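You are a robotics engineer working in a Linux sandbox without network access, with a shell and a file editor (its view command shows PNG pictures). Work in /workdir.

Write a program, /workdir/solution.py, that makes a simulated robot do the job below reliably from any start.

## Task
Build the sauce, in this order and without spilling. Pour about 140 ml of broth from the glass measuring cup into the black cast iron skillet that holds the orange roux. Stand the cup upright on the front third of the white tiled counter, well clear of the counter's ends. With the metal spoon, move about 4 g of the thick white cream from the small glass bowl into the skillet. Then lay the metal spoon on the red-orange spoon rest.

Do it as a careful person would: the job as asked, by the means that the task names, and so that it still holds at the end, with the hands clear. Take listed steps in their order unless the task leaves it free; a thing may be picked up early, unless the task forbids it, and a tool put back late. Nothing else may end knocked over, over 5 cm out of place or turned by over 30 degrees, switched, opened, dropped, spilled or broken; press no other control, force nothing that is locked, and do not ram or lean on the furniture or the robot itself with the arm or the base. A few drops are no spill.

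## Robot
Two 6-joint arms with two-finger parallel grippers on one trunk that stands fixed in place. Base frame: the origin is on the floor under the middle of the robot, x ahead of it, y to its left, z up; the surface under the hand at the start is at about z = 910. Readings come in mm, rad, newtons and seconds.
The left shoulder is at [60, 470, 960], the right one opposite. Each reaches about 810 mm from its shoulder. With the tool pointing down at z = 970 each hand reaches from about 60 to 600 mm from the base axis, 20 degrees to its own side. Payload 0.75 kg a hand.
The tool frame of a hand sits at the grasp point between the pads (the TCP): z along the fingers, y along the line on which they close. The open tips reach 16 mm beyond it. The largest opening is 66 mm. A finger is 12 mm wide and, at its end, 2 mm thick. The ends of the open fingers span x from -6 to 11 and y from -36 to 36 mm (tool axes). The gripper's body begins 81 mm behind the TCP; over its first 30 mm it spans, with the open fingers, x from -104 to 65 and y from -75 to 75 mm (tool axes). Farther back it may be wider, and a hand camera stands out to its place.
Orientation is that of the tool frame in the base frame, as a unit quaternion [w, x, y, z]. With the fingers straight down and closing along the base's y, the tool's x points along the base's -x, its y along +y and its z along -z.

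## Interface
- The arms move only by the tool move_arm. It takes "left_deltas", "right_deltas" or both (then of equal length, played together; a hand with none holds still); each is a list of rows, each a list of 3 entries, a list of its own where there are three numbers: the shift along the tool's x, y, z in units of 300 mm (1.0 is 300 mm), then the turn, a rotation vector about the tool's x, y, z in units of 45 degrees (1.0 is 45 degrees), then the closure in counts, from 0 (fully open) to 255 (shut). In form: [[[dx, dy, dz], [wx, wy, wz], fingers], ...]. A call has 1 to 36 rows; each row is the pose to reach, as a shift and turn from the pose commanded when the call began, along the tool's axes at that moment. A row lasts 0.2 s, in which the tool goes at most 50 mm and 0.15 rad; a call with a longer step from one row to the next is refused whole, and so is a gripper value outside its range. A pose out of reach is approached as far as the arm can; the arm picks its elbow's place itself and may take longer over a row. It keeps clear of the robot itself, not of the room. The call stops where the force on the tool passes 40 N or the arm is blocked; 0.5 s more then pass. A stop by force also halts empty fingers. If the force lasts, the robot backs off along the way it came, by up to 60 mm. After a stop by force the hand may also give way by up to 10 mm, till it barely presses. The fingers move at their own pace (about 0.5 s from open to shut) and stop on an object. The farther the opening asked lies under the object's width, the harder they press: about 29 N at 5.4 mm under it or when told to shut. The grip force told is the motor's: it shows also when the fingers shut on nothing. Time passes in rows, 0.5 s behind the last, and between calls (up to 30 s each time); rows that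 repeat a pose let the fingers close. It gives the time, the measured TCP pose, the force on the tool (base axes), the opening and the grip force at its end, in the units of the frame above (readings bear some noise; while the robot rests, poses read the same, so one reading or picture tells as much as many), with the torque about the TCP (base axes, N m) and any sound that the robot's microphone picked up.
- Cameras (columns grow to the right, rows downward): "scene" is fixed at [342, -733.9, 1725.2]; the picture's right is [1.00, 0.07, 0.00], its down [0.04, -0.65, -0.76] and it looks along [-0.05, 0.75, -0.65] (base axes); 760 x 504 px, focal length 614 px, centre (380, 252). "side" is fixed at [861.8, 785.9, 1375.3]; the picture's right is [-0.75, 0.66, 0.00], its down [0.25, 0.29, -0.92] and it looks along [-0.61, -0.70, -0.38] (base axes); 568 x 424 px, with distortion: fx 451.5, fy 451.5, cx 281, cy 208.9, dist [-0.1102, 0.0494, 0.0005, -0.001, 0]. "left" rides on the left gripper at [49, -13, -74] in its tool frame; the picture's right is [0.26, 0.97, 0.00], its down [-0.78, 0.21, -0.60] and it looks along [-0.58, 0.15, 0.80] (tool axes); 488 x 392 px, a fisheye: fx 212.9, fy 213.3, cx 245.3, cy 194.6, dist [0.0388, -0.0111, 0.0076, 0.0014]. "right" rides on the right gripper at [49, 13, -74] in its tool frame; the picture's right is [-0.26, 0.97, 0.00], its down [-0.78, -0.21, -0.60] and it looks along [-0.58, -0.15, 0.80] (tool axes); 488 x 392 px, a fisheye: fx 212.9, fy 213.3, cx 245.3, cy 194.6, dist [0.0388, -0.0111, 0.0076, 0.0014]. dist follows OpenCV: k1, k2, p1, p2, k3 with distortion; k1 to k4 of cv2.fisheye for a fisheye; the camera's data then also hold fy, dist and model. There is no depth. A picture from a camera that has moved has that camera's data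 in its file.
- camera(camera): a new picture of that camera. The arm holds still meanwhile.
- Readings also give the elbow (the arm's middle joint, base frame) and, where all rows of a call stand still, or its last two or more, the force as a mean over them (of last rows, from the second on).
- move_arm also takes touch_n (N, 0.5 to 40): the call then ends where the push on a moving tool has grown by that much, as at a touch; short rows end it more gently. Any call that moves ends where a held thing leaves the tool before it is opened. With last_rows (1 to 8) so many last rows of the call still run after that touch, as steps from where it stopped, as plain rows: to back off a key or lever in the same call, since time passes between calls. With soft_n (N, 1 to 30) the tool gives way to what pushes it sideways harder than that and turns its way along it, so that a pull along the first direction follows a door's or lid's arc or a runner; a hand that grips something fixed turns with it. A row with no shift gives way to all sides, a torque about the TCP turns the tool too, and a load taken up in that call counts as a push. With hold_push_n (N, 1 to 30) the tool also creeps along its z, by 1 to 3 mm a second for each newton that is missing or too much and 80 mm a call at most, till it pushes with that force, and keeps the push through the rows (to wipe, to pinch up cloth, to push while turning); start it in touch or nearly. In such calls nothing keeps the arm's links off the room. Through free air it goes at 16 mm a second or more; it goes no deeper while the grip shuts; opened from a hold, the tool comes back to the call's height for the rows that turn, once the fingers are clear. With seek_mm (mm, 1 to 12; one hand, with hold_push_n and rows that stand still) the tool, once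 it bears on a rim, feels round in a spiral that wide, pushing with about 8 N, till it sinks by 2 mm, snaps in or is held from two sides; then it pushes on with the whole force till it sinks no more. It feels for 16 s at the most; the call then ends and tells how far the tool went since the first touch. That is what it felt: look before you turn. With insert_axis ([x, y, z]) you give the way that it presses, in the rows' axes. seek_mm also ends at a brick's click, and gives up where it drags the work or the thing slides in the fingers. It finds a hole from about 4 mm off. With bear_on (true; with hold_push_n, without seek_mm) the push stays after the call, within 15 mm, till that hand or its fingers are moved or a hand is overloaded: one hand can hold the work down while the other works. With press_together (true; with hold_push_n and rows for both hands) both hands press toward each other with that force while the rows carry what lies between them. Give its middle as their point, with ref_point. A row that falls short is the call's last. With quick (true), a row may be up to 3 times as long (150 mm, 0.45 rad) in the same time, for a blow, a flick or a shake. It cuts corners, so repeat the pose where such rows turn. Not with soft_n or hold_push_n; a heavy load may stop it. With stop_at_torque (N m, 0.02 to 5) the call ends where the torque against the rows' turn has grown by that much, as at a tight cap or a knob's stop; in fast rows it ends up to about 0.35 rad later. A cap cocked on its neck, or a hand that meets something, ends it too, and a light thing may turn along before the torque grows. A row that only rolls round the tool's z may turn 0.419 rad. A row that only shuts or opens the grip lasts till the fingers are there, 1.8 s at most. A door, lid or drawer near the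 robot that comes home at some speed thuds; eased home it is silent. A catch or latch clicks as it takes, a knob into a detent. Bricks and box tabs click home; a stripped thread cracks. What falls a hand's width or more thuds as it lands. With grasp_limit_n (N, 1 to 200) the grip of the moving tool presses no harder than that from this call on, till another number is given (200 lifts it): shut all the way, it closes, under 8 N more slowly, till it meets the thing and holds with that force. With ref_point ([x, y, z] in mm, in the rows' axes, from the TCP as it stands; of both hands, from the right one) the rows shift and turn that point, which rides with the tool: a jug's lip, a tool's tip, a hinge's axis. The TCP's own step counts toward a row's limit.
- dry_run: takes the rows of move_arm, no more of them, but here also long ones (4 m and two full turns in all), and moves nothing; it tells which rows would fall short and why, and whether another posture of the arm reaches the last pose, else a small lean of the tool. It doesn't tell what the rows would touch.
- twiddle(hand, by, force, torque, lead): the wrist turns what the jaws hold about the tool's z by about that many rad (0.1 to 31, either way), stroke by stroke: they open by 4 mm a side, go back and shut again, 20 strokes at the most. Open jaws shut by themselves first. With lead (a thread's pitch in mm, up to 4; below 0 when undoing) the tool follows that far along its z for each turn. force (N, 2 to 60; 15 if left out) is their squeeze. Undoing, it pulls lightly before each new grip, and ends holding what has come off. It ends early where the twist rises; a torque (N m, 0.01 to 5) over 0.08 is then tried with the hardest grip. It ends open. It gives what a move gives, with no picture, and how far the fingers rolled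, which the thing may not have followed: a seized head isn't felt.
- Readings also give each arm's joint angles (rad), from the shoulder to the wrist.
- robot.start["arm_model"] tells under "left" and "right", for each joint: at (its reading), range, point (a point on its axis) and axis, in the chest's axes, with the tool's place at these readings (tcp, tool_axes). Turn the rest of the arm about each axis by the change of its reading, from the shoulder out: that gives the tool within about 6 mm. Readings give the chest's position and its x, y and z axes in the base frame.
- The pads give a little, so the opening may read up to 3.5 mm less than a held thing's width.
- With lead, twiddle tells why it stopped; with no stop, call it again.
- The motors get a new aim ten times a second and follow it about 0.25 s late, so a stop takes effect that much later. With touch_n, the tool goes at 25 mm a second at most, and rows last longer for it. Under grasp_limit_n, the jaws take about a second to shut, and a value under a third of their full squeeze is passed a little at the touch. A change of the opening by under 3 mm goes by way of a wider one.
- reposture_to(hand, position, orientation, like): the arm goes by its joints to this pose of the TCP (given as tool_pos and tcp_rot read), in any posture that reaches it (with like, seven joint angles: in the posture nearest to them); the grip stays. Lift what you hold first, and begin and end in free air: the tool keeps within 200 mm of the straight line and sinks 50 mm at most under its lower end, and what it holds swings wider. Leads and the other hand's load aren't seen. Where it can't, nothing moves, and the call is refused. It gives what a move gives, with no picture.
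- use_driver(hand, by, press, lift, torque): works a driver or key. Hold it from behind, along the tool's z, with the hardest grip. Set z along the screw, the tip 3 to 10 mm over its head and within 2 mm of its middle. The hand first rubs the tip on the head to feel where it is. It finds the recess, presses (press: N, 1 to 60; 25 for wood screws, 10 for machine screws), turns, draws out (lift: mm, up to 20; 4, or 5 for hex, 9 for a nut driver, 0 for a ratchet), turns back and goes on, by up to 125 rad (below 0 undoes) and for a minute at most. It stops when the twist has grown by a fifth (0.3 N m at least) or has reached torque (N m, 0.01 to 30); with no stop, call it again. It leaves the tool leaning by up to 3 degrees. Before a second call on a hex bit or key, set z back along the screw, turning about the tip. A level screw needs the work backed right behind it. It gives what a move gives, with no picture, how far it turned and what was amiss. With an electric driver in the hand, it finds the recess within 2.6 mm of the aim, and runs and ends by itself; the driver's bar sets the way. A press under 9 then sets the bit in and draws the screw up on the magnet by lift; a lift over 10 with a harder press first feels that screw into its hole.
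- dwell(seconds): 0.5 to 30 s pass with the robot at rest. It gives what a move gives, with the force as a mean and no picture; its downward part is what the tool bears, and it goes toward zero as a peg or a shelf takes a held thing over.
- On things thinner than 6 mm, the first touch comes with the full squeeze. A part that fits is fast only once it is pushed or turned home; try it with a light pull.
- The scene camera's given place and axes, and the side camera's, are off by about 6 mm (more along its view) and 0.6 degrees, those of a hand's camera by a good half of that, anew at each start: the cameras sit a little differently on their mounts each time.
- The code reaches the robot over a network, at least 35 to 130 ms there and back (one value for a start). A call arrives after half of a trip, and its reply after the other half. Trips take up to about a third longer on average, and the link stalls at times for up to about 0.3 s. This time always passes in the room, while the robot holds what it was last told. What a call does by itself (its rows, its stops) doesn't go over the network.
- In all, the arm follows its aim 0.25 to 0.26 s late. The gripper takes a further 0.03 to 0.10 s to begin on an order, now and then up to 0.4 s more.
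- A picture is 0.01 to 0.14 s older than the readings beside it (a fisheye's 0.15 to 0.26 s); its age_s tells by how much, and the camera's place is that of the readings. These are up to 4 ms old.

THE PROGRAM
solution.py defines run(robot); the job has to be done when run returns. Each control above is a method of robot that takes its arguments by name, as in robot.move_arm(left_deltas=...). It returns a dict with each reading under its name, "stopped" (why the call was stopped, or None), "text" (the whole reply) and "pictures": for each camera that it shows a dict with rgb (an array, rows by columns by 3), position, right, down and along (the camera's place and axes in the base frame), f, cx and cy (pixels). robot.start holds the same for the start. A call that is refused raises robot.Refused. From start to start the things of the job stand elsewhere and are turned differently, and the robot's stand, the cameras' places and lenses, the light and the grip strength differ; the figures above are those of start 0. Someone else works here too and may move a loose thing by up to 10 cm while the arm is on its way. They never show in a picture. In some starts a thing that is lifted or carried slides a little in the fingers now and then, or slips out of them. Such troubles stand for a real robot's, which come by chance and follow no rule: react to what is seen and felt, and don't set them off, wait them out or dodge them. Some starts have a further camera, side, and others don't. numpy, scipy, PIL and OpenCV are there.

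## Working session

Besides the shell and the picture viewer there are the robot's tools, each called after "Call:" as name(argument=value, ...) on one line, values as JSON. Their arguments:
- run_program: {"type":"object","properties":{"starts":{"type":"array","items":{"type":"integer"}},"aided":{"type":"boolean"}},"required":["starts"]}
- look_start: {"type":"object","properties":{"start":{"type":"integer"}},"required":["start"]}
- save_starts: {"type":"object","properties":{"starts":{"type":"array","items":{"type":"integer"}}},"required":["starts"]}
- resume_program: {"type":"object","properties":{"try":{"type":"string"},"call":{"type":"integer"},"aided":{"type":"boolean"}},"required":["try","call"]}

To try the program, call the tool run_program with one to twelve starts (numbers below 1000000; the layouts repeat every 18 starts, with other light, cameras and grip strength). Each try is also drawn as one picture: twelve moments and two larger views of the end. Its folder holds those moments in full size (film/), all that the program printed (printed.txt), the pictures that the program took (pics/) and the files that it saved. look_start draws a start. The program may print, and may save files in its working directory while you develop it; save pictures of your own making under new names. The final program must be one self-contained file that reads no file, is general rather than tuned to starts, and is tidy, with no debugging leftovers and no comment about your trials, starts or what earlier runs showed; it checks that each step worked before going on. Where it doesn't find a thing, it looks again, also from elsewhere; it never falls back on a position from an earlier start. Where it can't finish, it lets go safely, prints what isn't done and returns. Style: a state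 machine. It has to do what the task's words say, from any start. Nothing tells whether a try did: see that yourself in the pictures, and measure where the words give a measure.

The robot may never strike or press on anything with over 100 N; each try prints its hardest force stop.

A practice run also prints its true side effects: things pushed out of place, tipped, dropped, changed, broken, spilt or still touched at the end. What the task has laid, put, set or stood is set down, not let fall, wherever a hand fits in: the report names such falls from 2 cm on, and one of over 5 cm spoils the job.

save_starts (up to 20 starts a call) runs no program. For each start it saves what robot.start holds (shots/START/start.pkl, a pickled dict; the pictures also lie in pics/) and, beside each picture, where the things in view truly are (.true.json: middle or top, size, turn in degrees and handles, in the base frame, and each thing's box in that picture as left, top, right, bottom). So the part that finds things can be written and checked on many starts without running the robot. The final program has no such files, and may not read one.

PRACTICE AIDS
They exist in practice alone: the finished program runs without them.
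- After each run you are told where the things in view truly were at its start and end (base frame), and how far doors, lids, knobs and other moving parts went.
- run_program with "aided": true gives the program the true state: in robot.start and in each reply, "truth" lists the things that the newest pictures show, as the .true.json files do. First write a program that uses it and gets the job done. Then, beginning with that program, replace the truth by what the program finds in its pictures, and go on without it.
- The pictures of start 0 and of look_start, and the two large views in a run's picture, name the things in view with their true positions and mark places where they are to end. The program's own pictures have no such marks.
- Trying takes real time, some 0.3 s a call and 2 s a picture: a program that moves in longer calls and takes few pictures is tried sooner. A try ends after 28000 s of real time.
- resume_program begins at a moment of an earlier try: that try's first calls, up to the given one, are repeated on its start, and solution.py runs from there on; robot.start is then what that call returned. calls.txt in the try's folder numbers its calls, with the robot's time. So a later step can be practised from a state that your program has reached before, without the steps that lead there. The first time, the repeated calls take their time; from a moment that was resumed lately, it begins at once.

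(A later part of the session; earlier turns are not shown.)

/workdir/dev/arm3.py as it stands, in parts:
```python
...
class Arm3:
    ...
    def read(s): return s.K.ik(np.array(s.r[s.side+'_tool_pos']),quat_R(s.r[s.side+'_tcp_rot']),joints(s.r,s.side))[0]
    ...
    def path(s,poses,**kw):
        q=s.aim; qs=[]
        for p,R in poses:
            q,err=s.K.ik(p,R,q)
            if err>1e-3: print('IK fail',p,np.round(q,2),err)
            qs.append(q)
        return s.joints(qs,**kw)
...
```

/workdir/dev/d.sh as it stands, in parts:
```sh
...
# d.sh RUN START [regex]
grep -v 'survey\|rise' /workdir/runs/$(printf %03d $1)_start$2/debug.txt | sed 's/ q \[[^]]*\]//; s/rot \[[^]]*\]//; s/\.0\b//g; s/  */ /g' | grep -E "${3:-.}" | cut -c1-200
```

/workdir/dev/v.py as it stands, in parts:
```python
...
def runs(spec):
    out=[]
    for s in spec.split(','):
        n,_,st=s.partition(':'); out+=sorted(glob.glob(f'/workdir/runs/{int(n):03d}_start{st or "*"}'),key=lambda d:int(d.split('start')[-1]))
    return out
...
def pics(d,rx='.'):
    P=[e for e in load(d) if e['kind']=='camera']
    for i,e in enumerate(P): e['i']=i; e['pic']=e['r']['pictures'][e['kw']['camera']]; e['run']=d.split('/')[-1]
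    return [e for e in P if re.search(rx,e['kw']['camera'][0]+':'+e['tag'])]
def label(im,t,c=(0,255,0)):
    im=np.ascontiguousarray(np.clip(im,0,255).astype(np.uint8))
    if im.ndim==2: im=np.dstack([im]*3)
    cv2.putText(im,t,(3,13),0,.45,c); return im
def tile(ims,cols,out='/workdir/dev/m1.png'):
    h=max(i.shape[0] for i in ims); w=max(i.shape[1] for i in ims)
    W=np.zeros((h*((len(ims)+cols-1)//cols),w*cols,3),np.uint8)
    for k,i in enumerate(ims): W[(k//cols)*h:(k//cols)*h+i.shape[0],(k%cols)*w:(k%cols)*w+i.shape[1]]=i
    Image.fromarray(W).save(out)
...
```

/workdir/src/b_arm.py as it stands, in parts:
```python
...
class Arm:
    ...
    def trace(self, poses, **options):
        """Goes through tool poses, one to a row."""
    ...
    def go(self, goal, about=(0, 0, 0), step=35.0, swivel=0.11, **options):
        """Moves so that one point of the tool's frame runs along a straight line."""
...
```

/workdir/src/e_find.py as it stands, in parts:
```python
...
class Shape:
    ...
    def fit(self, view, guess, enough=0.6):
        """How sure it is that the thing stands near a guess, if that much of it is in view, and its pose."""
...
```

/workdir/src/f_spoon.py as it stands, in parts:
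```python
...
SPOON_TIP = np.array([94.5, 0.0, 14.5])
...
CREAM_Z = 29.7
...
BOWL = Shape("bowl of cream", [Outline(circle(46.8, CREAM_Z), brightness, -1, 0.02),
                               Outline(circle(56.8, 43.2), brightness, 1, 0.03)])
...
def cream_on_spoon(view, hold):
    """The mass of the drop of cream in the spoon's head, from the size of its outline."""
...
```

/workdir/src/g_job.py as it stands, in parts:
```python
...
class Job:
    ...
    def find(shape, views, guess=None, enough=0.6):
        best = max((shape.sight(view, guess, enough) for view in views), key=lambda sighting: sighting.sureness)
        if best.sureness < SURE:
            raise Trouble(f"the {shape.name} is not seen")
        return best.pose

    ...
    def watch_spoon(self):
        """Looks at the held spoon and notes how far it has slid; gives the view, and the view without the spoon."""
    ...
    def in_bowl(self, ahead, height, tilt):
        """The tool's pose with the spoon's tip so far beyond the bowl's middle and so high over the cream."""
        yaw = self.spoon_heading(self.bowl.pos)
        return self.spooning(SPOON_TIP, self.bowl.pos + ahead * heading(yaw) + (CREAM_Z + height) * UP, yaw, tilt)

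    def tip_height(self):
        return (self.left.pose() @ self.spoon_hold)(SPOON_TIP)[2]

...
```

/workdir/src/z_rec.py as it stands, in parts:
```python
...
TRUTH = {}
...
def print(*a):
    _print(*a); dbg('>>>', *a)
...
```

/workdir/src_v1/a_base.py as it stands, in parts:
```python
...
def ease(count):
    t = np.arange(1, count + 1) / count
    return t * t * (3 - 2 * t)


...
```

```bash
cd /workdir; cat > dev/t29.py <<'E'
from v import *
for d in runs(sys.argv[1]):
    L=open(d+'/debug.txt').read().split('\n'); last=None
    for i,l in enumerate(L):
        if l.startswith(('dipped',)) or ('026' in d and l.startswith('dip ')):
            prev=[x for x in L[:i] if ' aim ' in x][-1]; tr=prev[prev.rindex('(['):]
            nxt=next((x for x in L[i:] if x.startswith(('load','>>>'))),'')
            pl=[x for x in L[:i] if x.startswith('load')]
            sp=[x for x in L[:i] if x.startswith('spoon')][-1]
            print(d[-11:],l.ljust(30),tr.replace('.0',''),pl[-1] if pl else '', '->',nxt,'|',re.sub(' +',' ',sp))
E
python dev/t29.py 26,30,31; python dev/v.py 31:9 'r:(.*watch_cup|check_cup)' 4 1
```

```text
/026_start1 dip 9.0 -6.59                  ([320, 227, 974], -16, 31, 918) load 0.0 -> load 3.48 | spoon 0.81 5.6 [93.29 -0.32 15.38] -1.09
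/026_start1 dip 9.0 -7.69                  ([317, 228, 971], -16, 30, 916) load 3.36 -> load 10.26 | spoon 0.68 5.6 [91.43 0.53 7.86] 3.48
/026_start1 dip 9.0 -7.03                  ([319, 228, 971], -16, 31, 914) load 8.59 -> load 8.17 | spoon 0.73 5.6 [93.75 0.41 14.02] -0.66
/026_start1 dip 9.0 -7.09                  ([318, 228, 975], -16, 31, 918) load 7.85 -> load 4.16 | spoon 0.68 5.9 [94.53 -0.43 15.66] -1.25
/026_start4 dip 9.0 -7.82                  ([318, 228, 972], -17, 29, 918) load 0.0 -> load 3.97 | spoon 0.92 5.9 [95.33 0.27 13.86] 0.23
/026_start5 dip 9.0 -6.04                  ([322, 138, 975], -28, 31, 919) load 0.0 -> load 0.0 | spoon 0.91 5.8 [95.8 -0.71 15.46] -0.95
026_start12 dip 9.0 -5.5                   ([367, 267, 974], -7, 30, 918) load 0.05 -> load 3.6 | spoon 0.9 5.9 [94.84 0.09 15.61] -0.95
026_start16 dip 9.0 -6.1                   ([373, 86, 975], -26, 31, 919) load 0.0 -> load 7.87 | spoon 0.92 5.8 [94.07 0.74 16.31] -1.14
026_start16 dip 9.0 -3.63                  ([370, 86, 976], -26, 29, 921) load 7.19 -> load 6.56 | spoon 0.78 5.8 [95.04 0.23 14.07] 0.02
026_start16 dip 9.0 -4.24                  ([369, 87, 976], -26, 30, 921) load 5.78 -> load 1.27 | spoon 0.79 5.8 [91.97 0.57 8.48] 3.22
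030_start12 dipped -6.95 905.97            ([367, 270, 974], -8, 31, 918)  -> >>> 6 3.86 3.79 0.0 | spoon 0.9 5.9 [94.85 0.13 15.6 ] -1.03
030_start12 dipped -7.66 906.07            ([366, 267, 973], -8, 31, 917)  -> >>> 7 4.19 4.14 0.0 | spoon 0.88 5.9 [94.82 -0.83 14.47] -0.47
030_start12 dipped -5.91 905.68            ([367, 269, 975], -8, 31, 919)  -> >>> 6 2.76 2.85 0.0 | spoon 0.88 5.9 [94.74 -0.82 13.65] -0.23
030_start12 dipped -7.56 905.46            ([367, 268, 973], -8, 31, 917)  -> >>> 7 3.85 3.86 0.0 | spoon 0.88 5.9 [94.51 -0.88 12.3 ] 0.43
030_start12 dipped -6.02 902.91            ([367, 269, 971], -7, 31, 916)  -> >>> 6.5 4.43 4.6 0.0 | spoon 0.87 5.9 [94.57 -0.36 11.28] 0.89
/031_start1 dipped 931.49 931.42 938.49    ([318, 228, 974], -16, 30, 918) load 0.0 -> load 3.93 | spoon 0.83 5.9 [94.58 0.4 15.51] -0.91
/031_start5 dipped 929.84 930.43 936.84    ([323, 139, 975], -27, 31, 919) load 0.0 -> load 5.12 | spoon 0.95 5.8 [94.51 0.65 15.41] -0.72
/031_start5 dipped 931.68 931.95 936.58    ([324, 140, 976], -27, 30, 921) load 5.12 -> load 6.83 | spoon 0.82 5.8 [94.77 0.73 14.15] -0.1
/031_start5 dipped 935.1 934.54 936.58     ([323, 139, 979], -27, 31, 923) load 6.83 -> load 5.86 | spoon 0.83 5.8 [94.77 0.21 13.85] -0.1
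/031_start5 dipped 934.09 933.94 934.09    ([324, 140, 978], -27, 30, 923) load 5.86 -> load 5.77 | spoon 0.78 5.8 [94.8 -0.15 13.16] 0.16
/031_start5 dipped 933.87 933.71 933.87    ([325, 140, 978], -27, 30, 923) load 5.77 -> load 3.5 | spoon 0.85 5.8 [94.79 0.12 12.28] 0.76
031_start12 dipped 928.68 929.23 935.68    ([367, 267, 971], -7, 28, 918) load 0.0 -> load 4.59 | spoon 0.73 5.6 [93.04 3.8 9.48] 2.31
031_start12 dipped 929.88 929.82 935.75    ([366, 267, 971], -7, 28, 918) load 4.59 -> load 6.65 | spoon 0.67 5.6 [93.19 4.04 9.06] 2.46
031_start12 dipped 932.76 931.69 934.9     ([365, 269, 973], -7, 27, 922) load 6.65 -> load 4.58 | spoon 0.67 5.6 [93.29 4.7 6.12] 4.41
031_start16 dipped 929.02 927.49 936.02    ([372, 88, 972], -26, 30, 916) load 0.0 -> load 9.63 | spoon 0.93 5.8 [94.68 0.61 14.28] -0.18
031_start16 dipped 930.99 930.23 935.46    ([373, 87, 974], -26, 29, 920) load 9.63 -> load 9.52 | spoon 0.78 5.8 [94.94 0.12 12.43] 0.73
031_start16 dipped 932.82 932.7 932.82     ([374, 88, 977], -26, 29, 922) load 9.52 -> load 4.14 | spoon 0.8 5.8 [94.96 0.23 11.36] 1.29
```

View /workdir/dev/m1.png

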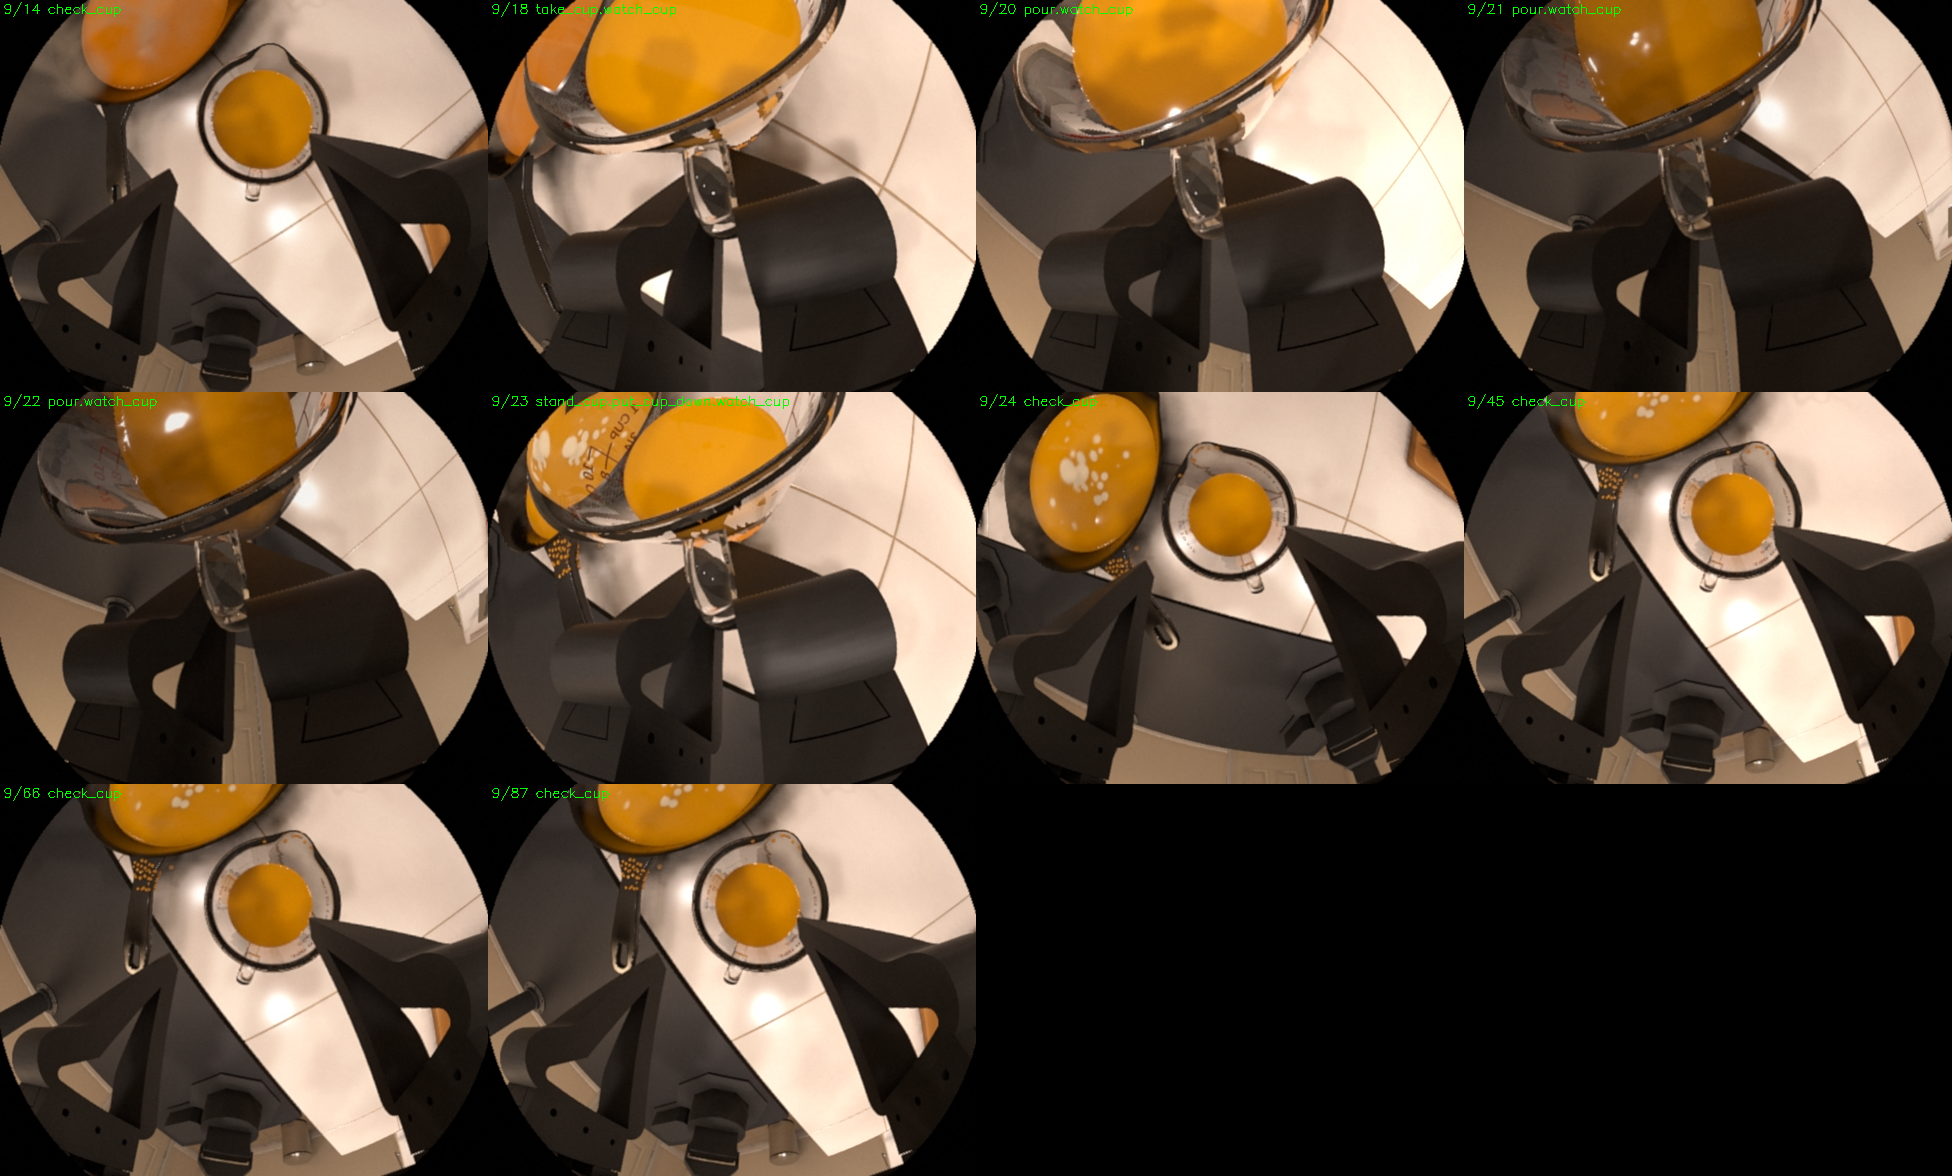

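```bash
cd /workdir; python - <<'E'
import sys; sys.path.insert(0,'dev')
from v import *
ims=[]
for d in runs('31:1,31:5,31:12,31:16,31:9,26:4,26:5,26:12'):
    P=pics(d,'r:check_cup'); e=P[1]
    ims.append(label(cv2.resize(e['pic']['rgb'][0:260,40:300],None,fx=1.8,fy=1.8,interpolation=cv2.INTER_CUBIC),e['run']))
tile(ims,4)
E
ls runs/031_start9/film; grep -n "" runs/031_start9/calls.txt | sed -n '44,56p'
```

```text
00_0s.png
01_30s.png
02_49s.png
03_70s.png
04_89s.png
05_108s.png
06_129s.png
07_156s.png
08_186s.png
09_225s.png
10_266s.png
11_302s.png
44:44 75.9 s move_arm
45:45 78.8 s move_arm
46:46 78.9 s camera
47:47 82.0 s move_arm
48:48 82.2 s camera
49:49 89.0 s move_arm
50:50 89.1 s camera
51:51 91.4 s move_arm
52:52 91.6 s camera
53:53 96.7 s move_arm
54:54 99.1 s move_arm
55:55 100.8 s move_arm
56:56 100.9 s camera
```

View /workdir/dev/m1.png

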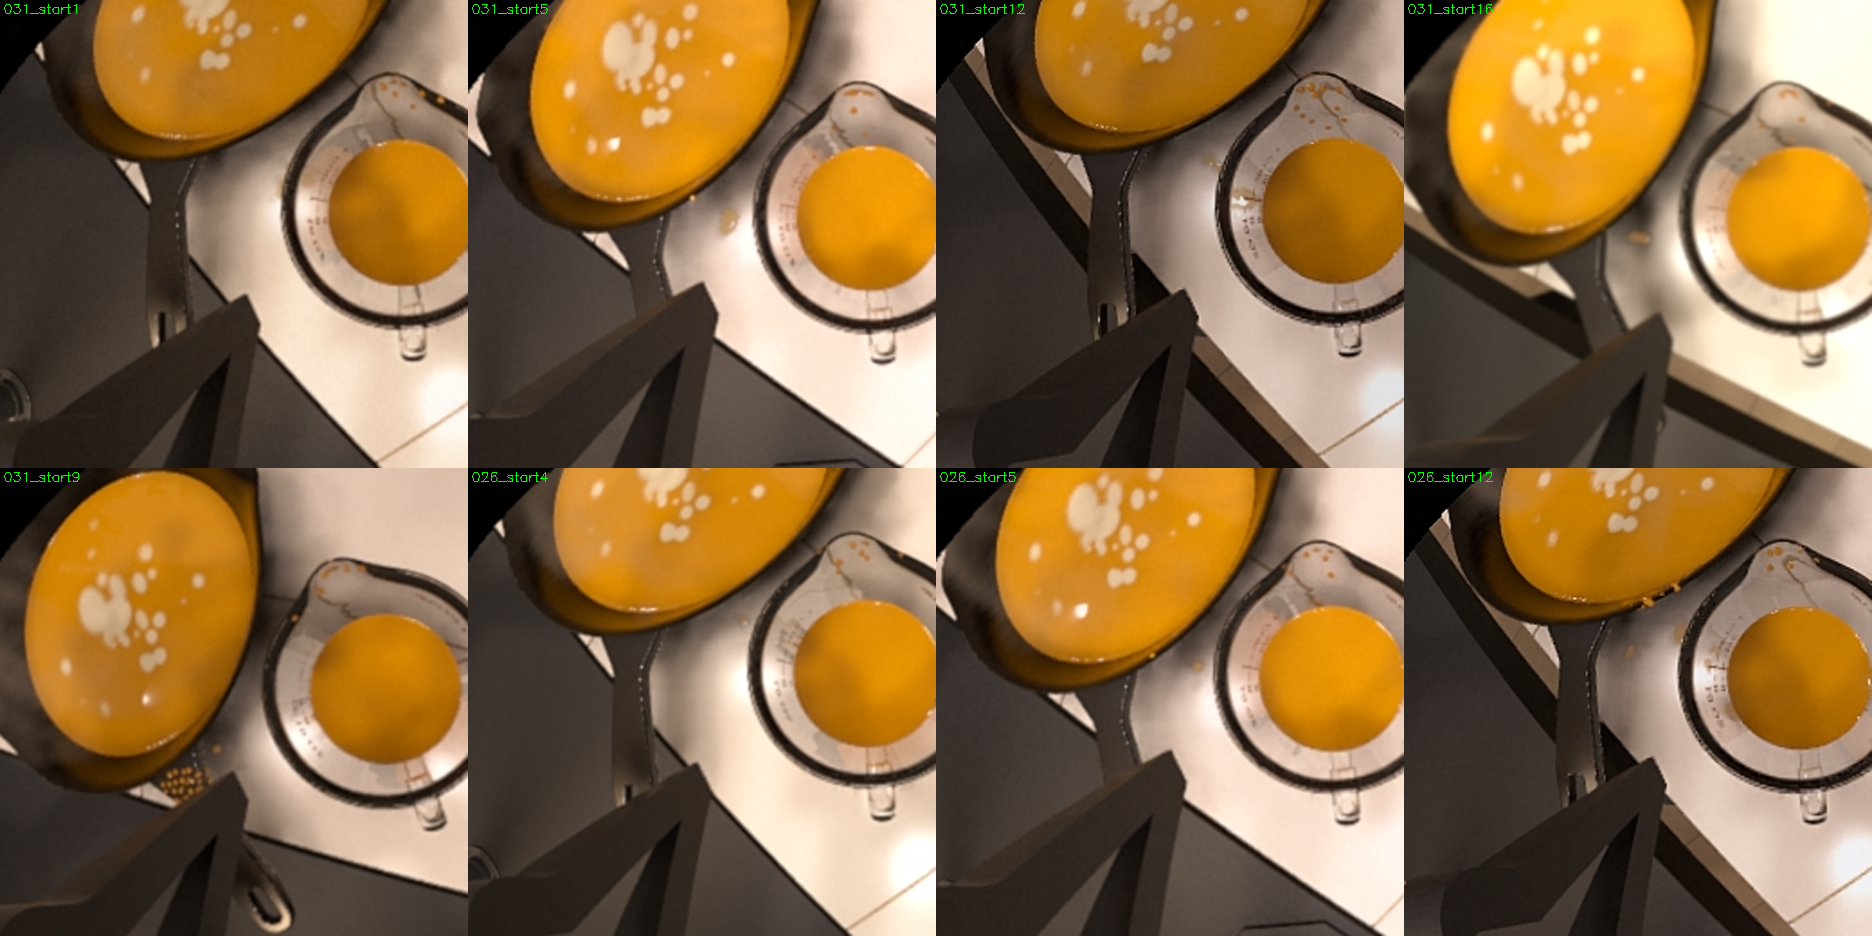

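```bash
cd /workdir; cat > src/x6.py <<'E'


TRIALS = [('A', 7, 12), ('A', 4, 12), ('A', 7, 12), ('A', 4, 12), ('B', 7, 12), ('B', 4, 12), ('B', 10, 13), ('B', 7, 12)]
def experiment(self):
    arm = self.left
    view, around = self.watch_spoon()
    self.bowl = self.find(BOWL, [around], self.bowl, 0.4)
    first = True
    for kind, depth, deep in TRIALS:
        arm.go(self.in_bowl(17, 16, 30), about=self.spoon_hold(SPOON_TIP))
        if first:
            _, around = self.watch_spoon()
            self.bowl = BOWL.fit(around, self.bowl, 0.25).pose
            first = False
        surface = self.bowl.pos[2] + CREAM_Z
        arm.trace([self.in_bowl(17 + 3 * t, 16 - (16 + deep + 1) * t, 30) for t in ease(5)], learn=False)
        d0 = surface - self.tip_height()
        arm.trace([self.in_bowl(20, -deep - 1 + (deep + 1 - depth) * t, 30) for t in ease(4)], hold=3, learn=False)
        d1 = surface - self.tip_height(); tr = TRUTH['spoon']
        if kind == 'A':
            rows = [self.in_bowl(26, 27 - depth, 14), self.in_bowl(28, 40, -5), self.in_bowl(28, 60, -5)]
        else:
            rows = [self.in_bowl(22, 45 - depth, 22), self.in_bowl(26, 55, 3), self.in_bowl(28, 60, -8)]
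        arm.trace(rows, hold=3, learn=False, quick=True)
        view, _ = self.watch_spoon()
        print(kind, depth, round(d0, 1), round(d1, 1), tr['centre'], tr['tilt'], tr['foot_top_z'][0], '->', round(cream_on_spoon(view, self.spoon_hold), 2))
E
grep -m1 "scoop.watch_spoon" runs/031_start16/debug.txt
```

```text
   [pic 30 call 83 left scoop.watch_spoon] ([369.0, 90.0, 1028.0], -26.0, 15, 994.0)
```

```bash
cd /workdir; ls src dev; wc -l src/*.py; cat build.sh; cat src/a_base.py src/b_arm.py
```

```text
dev:
__pycache__
arm3.py
cal.py
crop.py
cup.png
cupm.py
cupm2.py
cupm3.py
d.sh
des.py
ed.py
fake.py
fake2.py
fing.py
lib.py
list.py
m1.png
m2.png
manh.py
mont.py
multi.py
pics.py
rect.py
scenes0.png
scenes1.png
scenes2.png
snap.py
snaps
sp.py
t1.py
t10.py
t11.py
t12.py
t13.py
t14.py
t15.py
t16.py
t17.py
t18.py
t19.py
t2.py
t20.py
t21.py
t22.py
t23.py
t24.py
t25.py
t26.py
t27.py
t28.py
t29.py
t3.py
t4.py
t5.py
t6.py
t7.py
t8.py
t9.py
v.py

src:
a_base.py
b_arm.py
c_fit.py
d_cup.py
e_find.py
f_spoon.py
g_job.py
x1.py
x2.py
x3.py
x4.py
x5.py
x6.py
z_rec.py
z_res.py
  177 src/a_base.py
  268 src/b_arm.py
  148 src/c_fit.py
  128 src/d_cup.py
  120 src/e_find.py
   53 src/f_spoon.py
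  500 src/g_job.py
   69 src/x1.py
   40 src/x2.py
   36 src/x3.py
   19 src/x4.py
   17 src/x5.py
   26 src/x6.py
   80 src/z_rec.py
   20 src/z_res.py
 1701 total
#!/bin/sh
cd /workdir/src; cat a_base.py c_fit.py e_find.py b_arm.py d_cup.py f_spoon.py g_job.py "$@" > ../solution.py
"""Builds the sauce: pours the broth, stands the cup, adds the cream, lays the spoon on its rest.

Lengths are in mm, volumes in ml, masses in g. Named angles (yaw, pitch, roll, tilt) are in
degrees; joint angles and rotation vectors are in radians.
"""
import copy
from collections import Counter
from contextlib import suppress
from typing import Callable, NamedTuple

import cv2
import numpy as np
from scipy.spatial.transform import Rotation

BROTH_ML = 140.0
CREAM_G = 4.0
COUNTER_Z = 910.0
UP = np.array([0.0, 0.0, 1.0])


class Trouble(Exception):
    """A step did not work."""


# ---------------------------------------------------------------- geometry

def turn(vector):
    return Rotation.from_rotvec(np.asarray(vector, float)).as_matrix()


def turn_vector(matrix):
    return Rotation.from_matrix(matrix).as_rotvec()


def attitude(yaw, pitch=0.0, roll=0.0):
    """Axes whose x heads to yaw and dips by pitch, rolled about that x."""
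    return Rotation.from_euler("ZYX", [yaw, pitch, roll], degrees=True).as_matrix()


def tool_axes(yaw, pitch, roll=0.0):
    """Fingers heading to yaw and dipping by pitch; with no roll the camera is underneath."""
    return attitude(yaw, pitch + 90) @ attitude(roll)


def heading(yaw):
    return attitude(yaw)[:, 0]


def bearing(vector):
    return float(np.degrees(np.arctan2(vector[1], vector[0])))


def wrap(angle):
    return (angle + 180.0) % 360.0 - 180.0


def unit(vectors):
    return vectors / (np.linalg.norm(vectors, axis=-1, keepdims=True) + 1e-12)


def apart(a, b):
    """The level distance between two points."""
    return float(np.hypot(a[0] - b[0], a[1] - b[1]))


def grid(*ranges):
    return np.stack(np.meshgrid(*ranges), -1).reshape(-1, len(ranges)).astype(float)


def ease(count):
    t = np.arange(1, count + 1) / count
    return t * t * (3 - 2 * t)


class Pose:
    """A place and a set of axes; a @ b chains them, and pose(points) maps points."""

    def __init__(self, pos, rot=None):
        self.pos = np.array(pos, float)
        self.rot = np.eye(3) if rot is None else rot

    def __call__(self, points):
        return np.asarray(points, float) @ self.rot.T + self.pos

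    def __matmul__(self, other):
        return Pose(self(other.pos), self.rot @ other.rot)

    @classmethod
    def placing(cls, point, place, rot):
        """The pose with these axes that has one of its own points at a given place."""
        return cls(np.asarray(place, float) - rot @ np.asarray(point, float), rot)

    @classmethod
    def about(cls, point, rot, shift=(0, 0, 0)):
        """A turn about a point, and then a shift."""
        return cls.placing(point, np.add(point, shift), rot)

    def inverse(self):
        return Pose(-self.rot.T @ self.pos, self.rot.T)

    def shifted(self, shift):
        return Pose(self.pos + shift, self.rot)

    def angle_to(self, other):
        return float(np.linalg.norm(turn_vector(self.rot.T @ other.rot)))

    @property
    def yaw(self):
        return bearing(self.rot[:, 0])

    @property
    def pitch(self):
        return float(np.degrees(np.arctan2(-self.rot[2, 0], self.rot[2, 2])))


# ---------------------------------------------------------------- pictures

class View:
    """A picture of a hand's fisheye camera, with the joint angles and poses it was taken at."""

    def __init__(self, picture, angles):
        self.rgb = np.asarray(picture["rgb"], np.float32)
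        self.angles, self.tool, self.pose = angles, None, None
        self.focal = np.array([picture["f"], picture.get("fy", picture["f"])])
        self.centre = np.array([picture["cx"], picture["cy"]])
        self.dist = np.r_[1.0, picture["dist"]][::-1]
        lit = (cv2.blur(self.rgb.max(-1), (3, 3)) > 10).astype(np.uint8)
        self.clear = self.lit = cv2.erode(lit, np.ones((7, 7), np.uint8), borderValue=0) > 0

    def pixels_of(self, rays):
        across = np.hypot(rays[..., 0], rays[..., 1]) + 1e-9
        angle = np.arctan2(across, rays[..., 2])
        bent = angle * np.polyval(self.dist, angle ** 2)
        return rays[..., :2] * (bent / across)[..., None] * self.focal + self.centre

    def project(self, points):
        return self.pixels_of(self.pose.inverse()(points))

    def without(self, *bodies):
        """This view with what lies behind some bodies left out; each is the hull of its points."""
        mask = np.zeros(self.lit.shape, np.uint8)
        for points in bodies:
            cv2.fillConvexPoly(mask, cv2.convexHull(np.round(self.project(points)).astype(np.int32)), 1)
        view = copy.copy(self)
        view.clear = self.clear & (cv2.dilate(mask, np.ones((9, 9), np.uint8)) == 0)
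        return view


def sample(image, pixels):
    """The image's values at an array (rows, columns, 2) of pixels; zero outside it."""
    pixels = pixels.astype(np.float32)
    return cv2.remap(np.asarray(image, np.float32), pixels[..., 0], pixels[..., 1], cv2.INTER_LINEAR)


def straight_edges(view):
    """The planes through the camera and each straight edge: normals, lengths, middle rays."""
    grey = np.sqrt(view.rgb[..., 1:].mean(-1) * 255)
    detector = cv2.createLineSegmentDetector(cv2.LSD_REFINE_STD, 0.8, 0.6, 1.2)
    focal, half = 260.0, 300
    u, v = np.meshgrid(np.arange(-half, half + 1.0), np.arange(-half, half + 1.0))
    rays = np.dstack([u, v, np.full(u.shape, focal)])
    found = [np.zeros((0, 2, 3))]
    for aside in ([-0.45, -0.6, 0], [-0.45, 0.6, 0], [0.45, -0.6, 0], [0.45, 0.6, 0]):
        flat = sample(grey, view.pixels_of(rays @ turn(aside).T)).astype(np.uint8)
        lines = detector.detect(flat)[0]
        if lines is not None:
            ends = np.dstack([lines.reshape(-1, 2, 2) - half, np.full((len(lines), 2), focal)])
            found.append(unit(ends @ turn(aside).T))
    ends = np.concatenate(found)
    normals = np.cross(ends[:, 0], ends[:, 1])
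    lengths = np.linalg.norm(normals, axis=1)
    if not len(ends):
        return normals, lengths, normals
    keep = (lengths > 0.18) & (sample(view.clear, view.pixels_of(ends)) > 0.5).all(1)
    return unit(normals[keep]), lengths[keep], unit(ends[keep].mean(1))


# ---------------------------------------------------------------- arms

JOINTS = [0, 1, 3, 4, 5, 6]
OPEN, AJAR, SHUT = 0, 130, 255
FINGERTIP = np.array([5.3, 0.0, 16.0])
FINGER_END = np.array([[15.6, 44.2, -10], [10.4, 32.9, 16], [0.3, 32.8, 16], [-8.4, 35.0, -10]])
FINGER = np.vstack([[[-25, 95, -70], [10, 95, -55], [24, 72, -30], [25, 60, -22], [17.5, 48, -19]], FINGER_END,
                    [[-28, 39, -68], [-25, 95, -70]]])
BODY_ROW = 330


def fit_mount(views, mount):
    """The camera's pose on the hand, from the ends of the open fingers against the brightest background."""
    view = copy.copy(views[0])
    view.pose, view.clear = mount, view.lit
    image = np.max([brightness(each) for each in views], 0)

    def moved(values):
        return mount @ Pose(values[:3], turn(values[3:]))

    def finger(side):
        outline = polyline(FINGER_END * [1, side, 1], 2.5)[::side]
        return Edge(view, image, lambda values: (mount @ moved(values).inverse())(outline), 1, 0.1)

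    fit = Fit([finger(1), finger(-1)], np.zeros(6), [3, 3, 6, 0.005, 0.005, 0.005])
    if min(fit.support) < 0.5:
        raise Trouble("the fingers do not show against the counter")
    return moved(fit.values)


def fit_offsets(chain, mount, views):
    """Six joint offsets and a turn of the camera that make the room's straight edges square."""
    spread = np.radians([0.8, 0.4, 0.4, 3.0, 3.0, 3.0, 0.2, 0.2, 0.2])
    edges = [straight_edges(view) for view in views]
    lengths = np.concatenate([length for _, length, _ in edges])
    if len(lengths) < 30:
        raise Trouble("too few straight edges are in view")

    def state(offsets):
        parts = []
        for view, (normals, _, middles) in zip(views, edges):
            tool, slope = chain.motion(view.angles + offsets[:6])
            rot = tool.rot @ turn(offsets[6:]) @ mount.rot
            planes = normals @ rot.T
            parts.append((planes, np.cross(planes[:, None], np.eye(3)) @ np.hstack([slope[3:], tool.rot]),
                          middles @ rot.T))
        planes, slopes, middles = (np.concatenate(part) for part in zip(*parts))
        return planes, slopes, np.hypot(0.0012 / lengths[:, None] * np.sqrt(1 - middles ** 2), 0.002)

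    offsets, rows = np.zeros(9), np.arange(len(lengths))
    planes, slopes, sigma = state(offsets)
    trials = np.radians(grid(*[np.arange(-10.5, 11, 1.5)] * 3))
    miss = (planes + np.einsum("nkj,tj->tnk", slopes[..., 3:6], trials)) / np.hypot(sigma, 0.016)
    offsets[3:6] = trials[(np.exp(-0.5 * miss ** 2).max(-1) @ lengths ** 1.5).argmax()]
    for step in range(25):
        planes, slopes, sigma = state(offsets)
        width = np.hypot(sigma, 0.016 * 0.8 ** step)
        axis = np.abs(planes / width).argmin(1)
        miss, width, slope = planes[rows, axis], width[rows, axis], slopes[rows, axis]
        weight = np.exp(-0.125 * (miss / width) ** 2) / width ** 2
        offsets -= np.linalg.solve((slope.T * weight) @ slope + np.diag(spread ** -2),
                                   slope.T @ (weight * miss) + offsets / spread ** 2)
    return offsets


class Chain:
    """The kinematics of one arm."""

    def __init__(self, start, side):
        model = start["arm_model"][side]
        chest = Pose(start["chest position"], np.array(start["chest axes"]).T)
        self.zero = np.array(model["at"])[JOINTS]
        self.low, self.high = np.array(model["range"])[JOINTS].T
        self.points = chest(np.array(model["point"])[JOINTS])
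        self.axes = unit(np.array(model["axis"])[JOINTS] @ chest.rot.T)
        self.tool = chest @ Pose(model["tcp"], turn(turn_vector(np.array(model["tool_axes"]).T)))
        self.shoulder = self.points[0]

    def motion(self, angles):
        """The tool's pose and its Jacobian."""
        link, axes, points = Pose([0, 0, 0]), [], []
        turns = turn(self.axes * (angles - self.zero)[:, None])
        for axis, point, rot in zip(self.axes, self.points, turns):
            axes.append(link.rot @ axis)
            points.append(link(point))
            link = link @ Pose.about(point, rot)
        tool = link @ self.tool
        return tool, np.hstack([np.cross(axes, tool.pos - points), axes]).T

    def forward(self, angles):
        return self.motion(angles)[0]

    def inverse(self, goal, seed, margin=0.0):
        """The joint angles nearest to the goal, and whether they reach it."""
        angles, scale = np.array(seed, float), np.array([300, 300, 300, 1, 1, 1.0])
        for _ in range(40):
            tool, slope = self.motion(angles)
            miss = np.r_[goal.pos - tool.pos, turn_vector(goal.rot @ tool.rot.T)] / scale
            if np.abs(miss).max() < 2e-4:
                break
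            slope = slope / scale[:, None]
            step = slope.T @ np.linalg.solve(slope @ slope.T + 1e-4 * np.eye(6), miss)
            step *= min(1, 0.4 / (np.abs(step).max() + 1e-12))
            angles = np.clip(angles + step, self.low + margin, self.high - margin)
        return angles, np.abs(miss).max() < 1e-3


class Arm:
    """Moves one hand in true coordinates, making up for joint offsets, sag and friction."""

    FRICTION_BAND = np.array([0.005, 0.011, 0.008, 0.005, 0.005, 0.006])

    def __init__(self, robot, side):
        self.robot, self.side = robot, side
        self.chain = Chain(robot.start, side)
        self.reply, self.grip = robot.start, OPEN
        self.offsets, self.calibrated = np.zeros(6), False
        self.lag = np.column_stack([np.zeros(6), self.FRICTION_BAND])
        self.lag_cov = np.array([np.diag([0.006 ** 2, 0.002 ** 2])] * 6)
        self.sense = np.zeros(6)
        self.commanded, self.aim = self.reading(), self.reading()
        picture = robot.start["pictures"][side]
        axes = turn(turn_vector(np.column_stack([picture["right"], picture["down"], picture["along"]])))
        self.mount = Pose([48.7, 13.0 if side == "right" else -13.0, -74.0], self.pose().rot.T @ axes)

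    def reading(self):
        w, x, y, z = self.reply[f"{self.side}_tcp_rot"]
        told = Pose(self.reply[f"{self.side}_tool_pos"], Rotation.from_quat([x, y, z, w]).as_matrix())
        return self.chain.inverse(told, np.array(self.reply[f"{self.side}_joint angles"])[JOINTS], -0.3)[0]

    def pose(self):
        return self.chain.forward(self.reading() + self.offsets)

    def goal(self):
        return self.chain.forward(self.aim)

    def width(self):
        return self.reply[f"{self.side}_width"]

    def look(self):
        picture = self.robot.camera(camera=self.side)["pictures"][self.side]
        view = View(picture, self.reading())
        self.place(view)
        return view

    def place(self, view):
        """Gives a view its pose, and hides the fingers in it."""
        view.tool = self.chain.forward(view.angles + self.offsets)
        view.pose = view.tool @ self.mount
        view.clear = view.lit & ~self.finger_mask(view)

    def finger_mask(self, view):
        mask = np.zeros(view.lit.shape, np.uint8)
        for side in (1, -1):
            outline = (FINGER - [0, (66 - self.width()) / 2, 0]) * [1, side, 1]
            pixels = view.project(view.tool(polyline(outline, 4)))
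            cv2.fillPoly(mask, [np.round(pixels).astype(np.int32)], 1)
        mask[BODY_ROW:] = 1
        return cv2.dilate(mask, np.ones((7, 7), np.uint8)) > 0

    def calibrate(self, views):
        """Finds the camera's place from the open fingers, and the joint offsets from the room's edges."""
        self.mount = fit_mount(views, self.mount)
        for view in views:
            self.place(view)
        found = fit_offsets(self.chain, self.mount, views)
        self.aim = self.aim + found[:6]
        self.chain.low, self.chain.high = self.chain.low + found[:6], self.chain.high + found[:6]
        self.offsets, self.calibrated = found[:6], True
        self.mount = Pose.placing(self.mount.inverse()(FINGERTIP), FINGERTIP, turn(found[6:]) @ self.mount.rot)
        for view in views:
            self.place(view)

    def solve(self, goal, margin=0.03):
        """Joint angles for a pose, elbow up; None where there are none."""
        swing = np.sign(self.chain.axes[0, 2]) * np.radians(bearing(goal.pos - self.chain.shoulder))
        for roll in (self.aim[5], -2, 0, 2):
            angles, reached = self.chain.inverse(goal, [swing, 0, 1.5, 0, 1.3, roll], margin)
            if reached and abs(angles[3]) < 2.2:
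                return angles
        return None

    def send(self, commands, **options):
        """Plays joint commands as rows; tells whether all of them ran."""
        limit = np.array([47, 0.14]) * (3 if options.get("quick") else 1)
        rows, last = [], self.commanded
        for angles in commands:
            a, b = self.chain.forward(last), self.chain.forward(angles)
            excess = (np.array([np.linalg.norm(b.pos - a.pos), a.angle_to(b)]) / limit).max()
            parts = 1 if excess < 1 else int(np.ceil(1.3 * excess))
            rows += [last + (angles - last) * (k + 1) / parts for k in range(parts)]
            last = angles
        for first in range(0, len(rows), 36):
            back = self.chain.forward(self.commanded).inverse()
            steps = [back @ self.chain.forward(angles) for angles in rows[first:first + 36]]
            deltas = [[(step.pos / 300).tolist(), (turn_vector(step.rot) * 4 / np.pi).tolist(), self.grip]
                      for step in steps]
            self.reply = self.robot.move_arm(**{f"{self.side}_deltas": deltas}, **options)
            self.commanded = rows[first:first + 36][-1]
            if self.reply["stopped"] or "out of reach" in self.reply["text"]:
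                self.commanded = self.reading()
                self.aim = self.commanded + self.offsets
                self.lag_cov[:, 0, 0] += 0.01 ** 2
                return False
        return True

    def follow(self, aims, hold=1, learn=True, **options):
        """Follows true joint angles, and learns from the lag that is left at the end."""
        before = last = self.reading() + self.offsets
        commands = []
        for aim in aims:
            moved = np.abs(aim - last) > 0.0015
            self.sense = np.where(moved, np.sign(aim - last), self.sense)
            last = np.where(moved, aim, last)
            commands.append(aim - self.offsets - self.lag[:, 0] + 0.85 * self.sense * self.lag[:, 1])
        self.aim = aims[-1]
        if not self.send(commands + commands[-1:] * hold, **options):
            raise Trouble(f"the {self.side} arm was stopped ({self.reply['stopped'] or 'out of reach'})")
        if learn:
            lag = self.reading() - self.commanded
            self.lag_cov[:, 0, 0] += (0.002 + 0.01 * min(0.5, np.abs(self.aim - before)[1:].max())) ** 2
            for joint, cov in enumerate(self.lag_cov):
                row = np.array([1, -self.sense[joint]])
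                gain = cov @ row / (row @ cov @ row + 0.002 ** 2)
                self.lag[joint] += gain * (lag[joint] - row @ self.lag[joint])
                cov -= np.outer(gain, row @ cov)

    def trace(self, poses, **options):
        """Goes through tool poses, one to a row."""
        aims = [self.aim]
        for pose in poses:
            angles, reached = self.chain.inverse(pose, aims[-1])
            if not reached:
                raise Trouble(f"the {self.side} arm cannot reach {np.round(pose.pos)}")
            aims.append(angles)
        self.follow(aims[1:], **options)

    def go(self, goal, about=(0, 0, 0), step=35.0, swivel=0.11, **options):
        """Moves so that one point of the tool's frame runs along a straight line."""
        start = self.goal()
        a, b, twist = start(about), goal(about), turn_vector(start.rot.T @ goal.rot)
        way = np.linalg.norm(b - a) + np.linalg.norm(about) * np.linalg.norm(twist)
        count = int(np.ceil(1.5 * max(1, way / step, np.linalg.norm(twist) / swivel)))
        self.trace([Pose.placing(about, a + (b - a) * t, start.rot @ turn(twist * t)) for t in ease(count)],
                   **options)

    def swing(self, goal, pace=1.0):
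        """Moves through free air by the joints."""
        end = self.solve(goal)
        if end is None:
            raise Trouble(f"the {self.side} arm cannot reach {np.round(goal.pos)}")
        poses = [self.chain.forward(self.aim + (end - self.aim) * t) for t in np.linspace(0, 1, 21)]
        rows = 20 * max(max(np.linalg.norm(a.pos - b.pos) / 100, a.angle_to(b) / 0.35)
                        for a, b in zip(poses, poses[1:]))
        self.follow([self.aim + (end - self.aim) * t for t in ease(int(1.5 * rows / pace) + 2)], quick=True)

    def settle(self, within=1.5):
        for _ in range(3):
            now, goal = self.pose(), self.goal()
            if np.linalg.norm(now.pos - goal.pos) < within and now.angle_to(goal) < 0.012:
                break
            self.follow([self.aim])

    def set_grip(self, grip, rows=3):
        self.grip = grip
        self.send([self.commanded] * rows)
```

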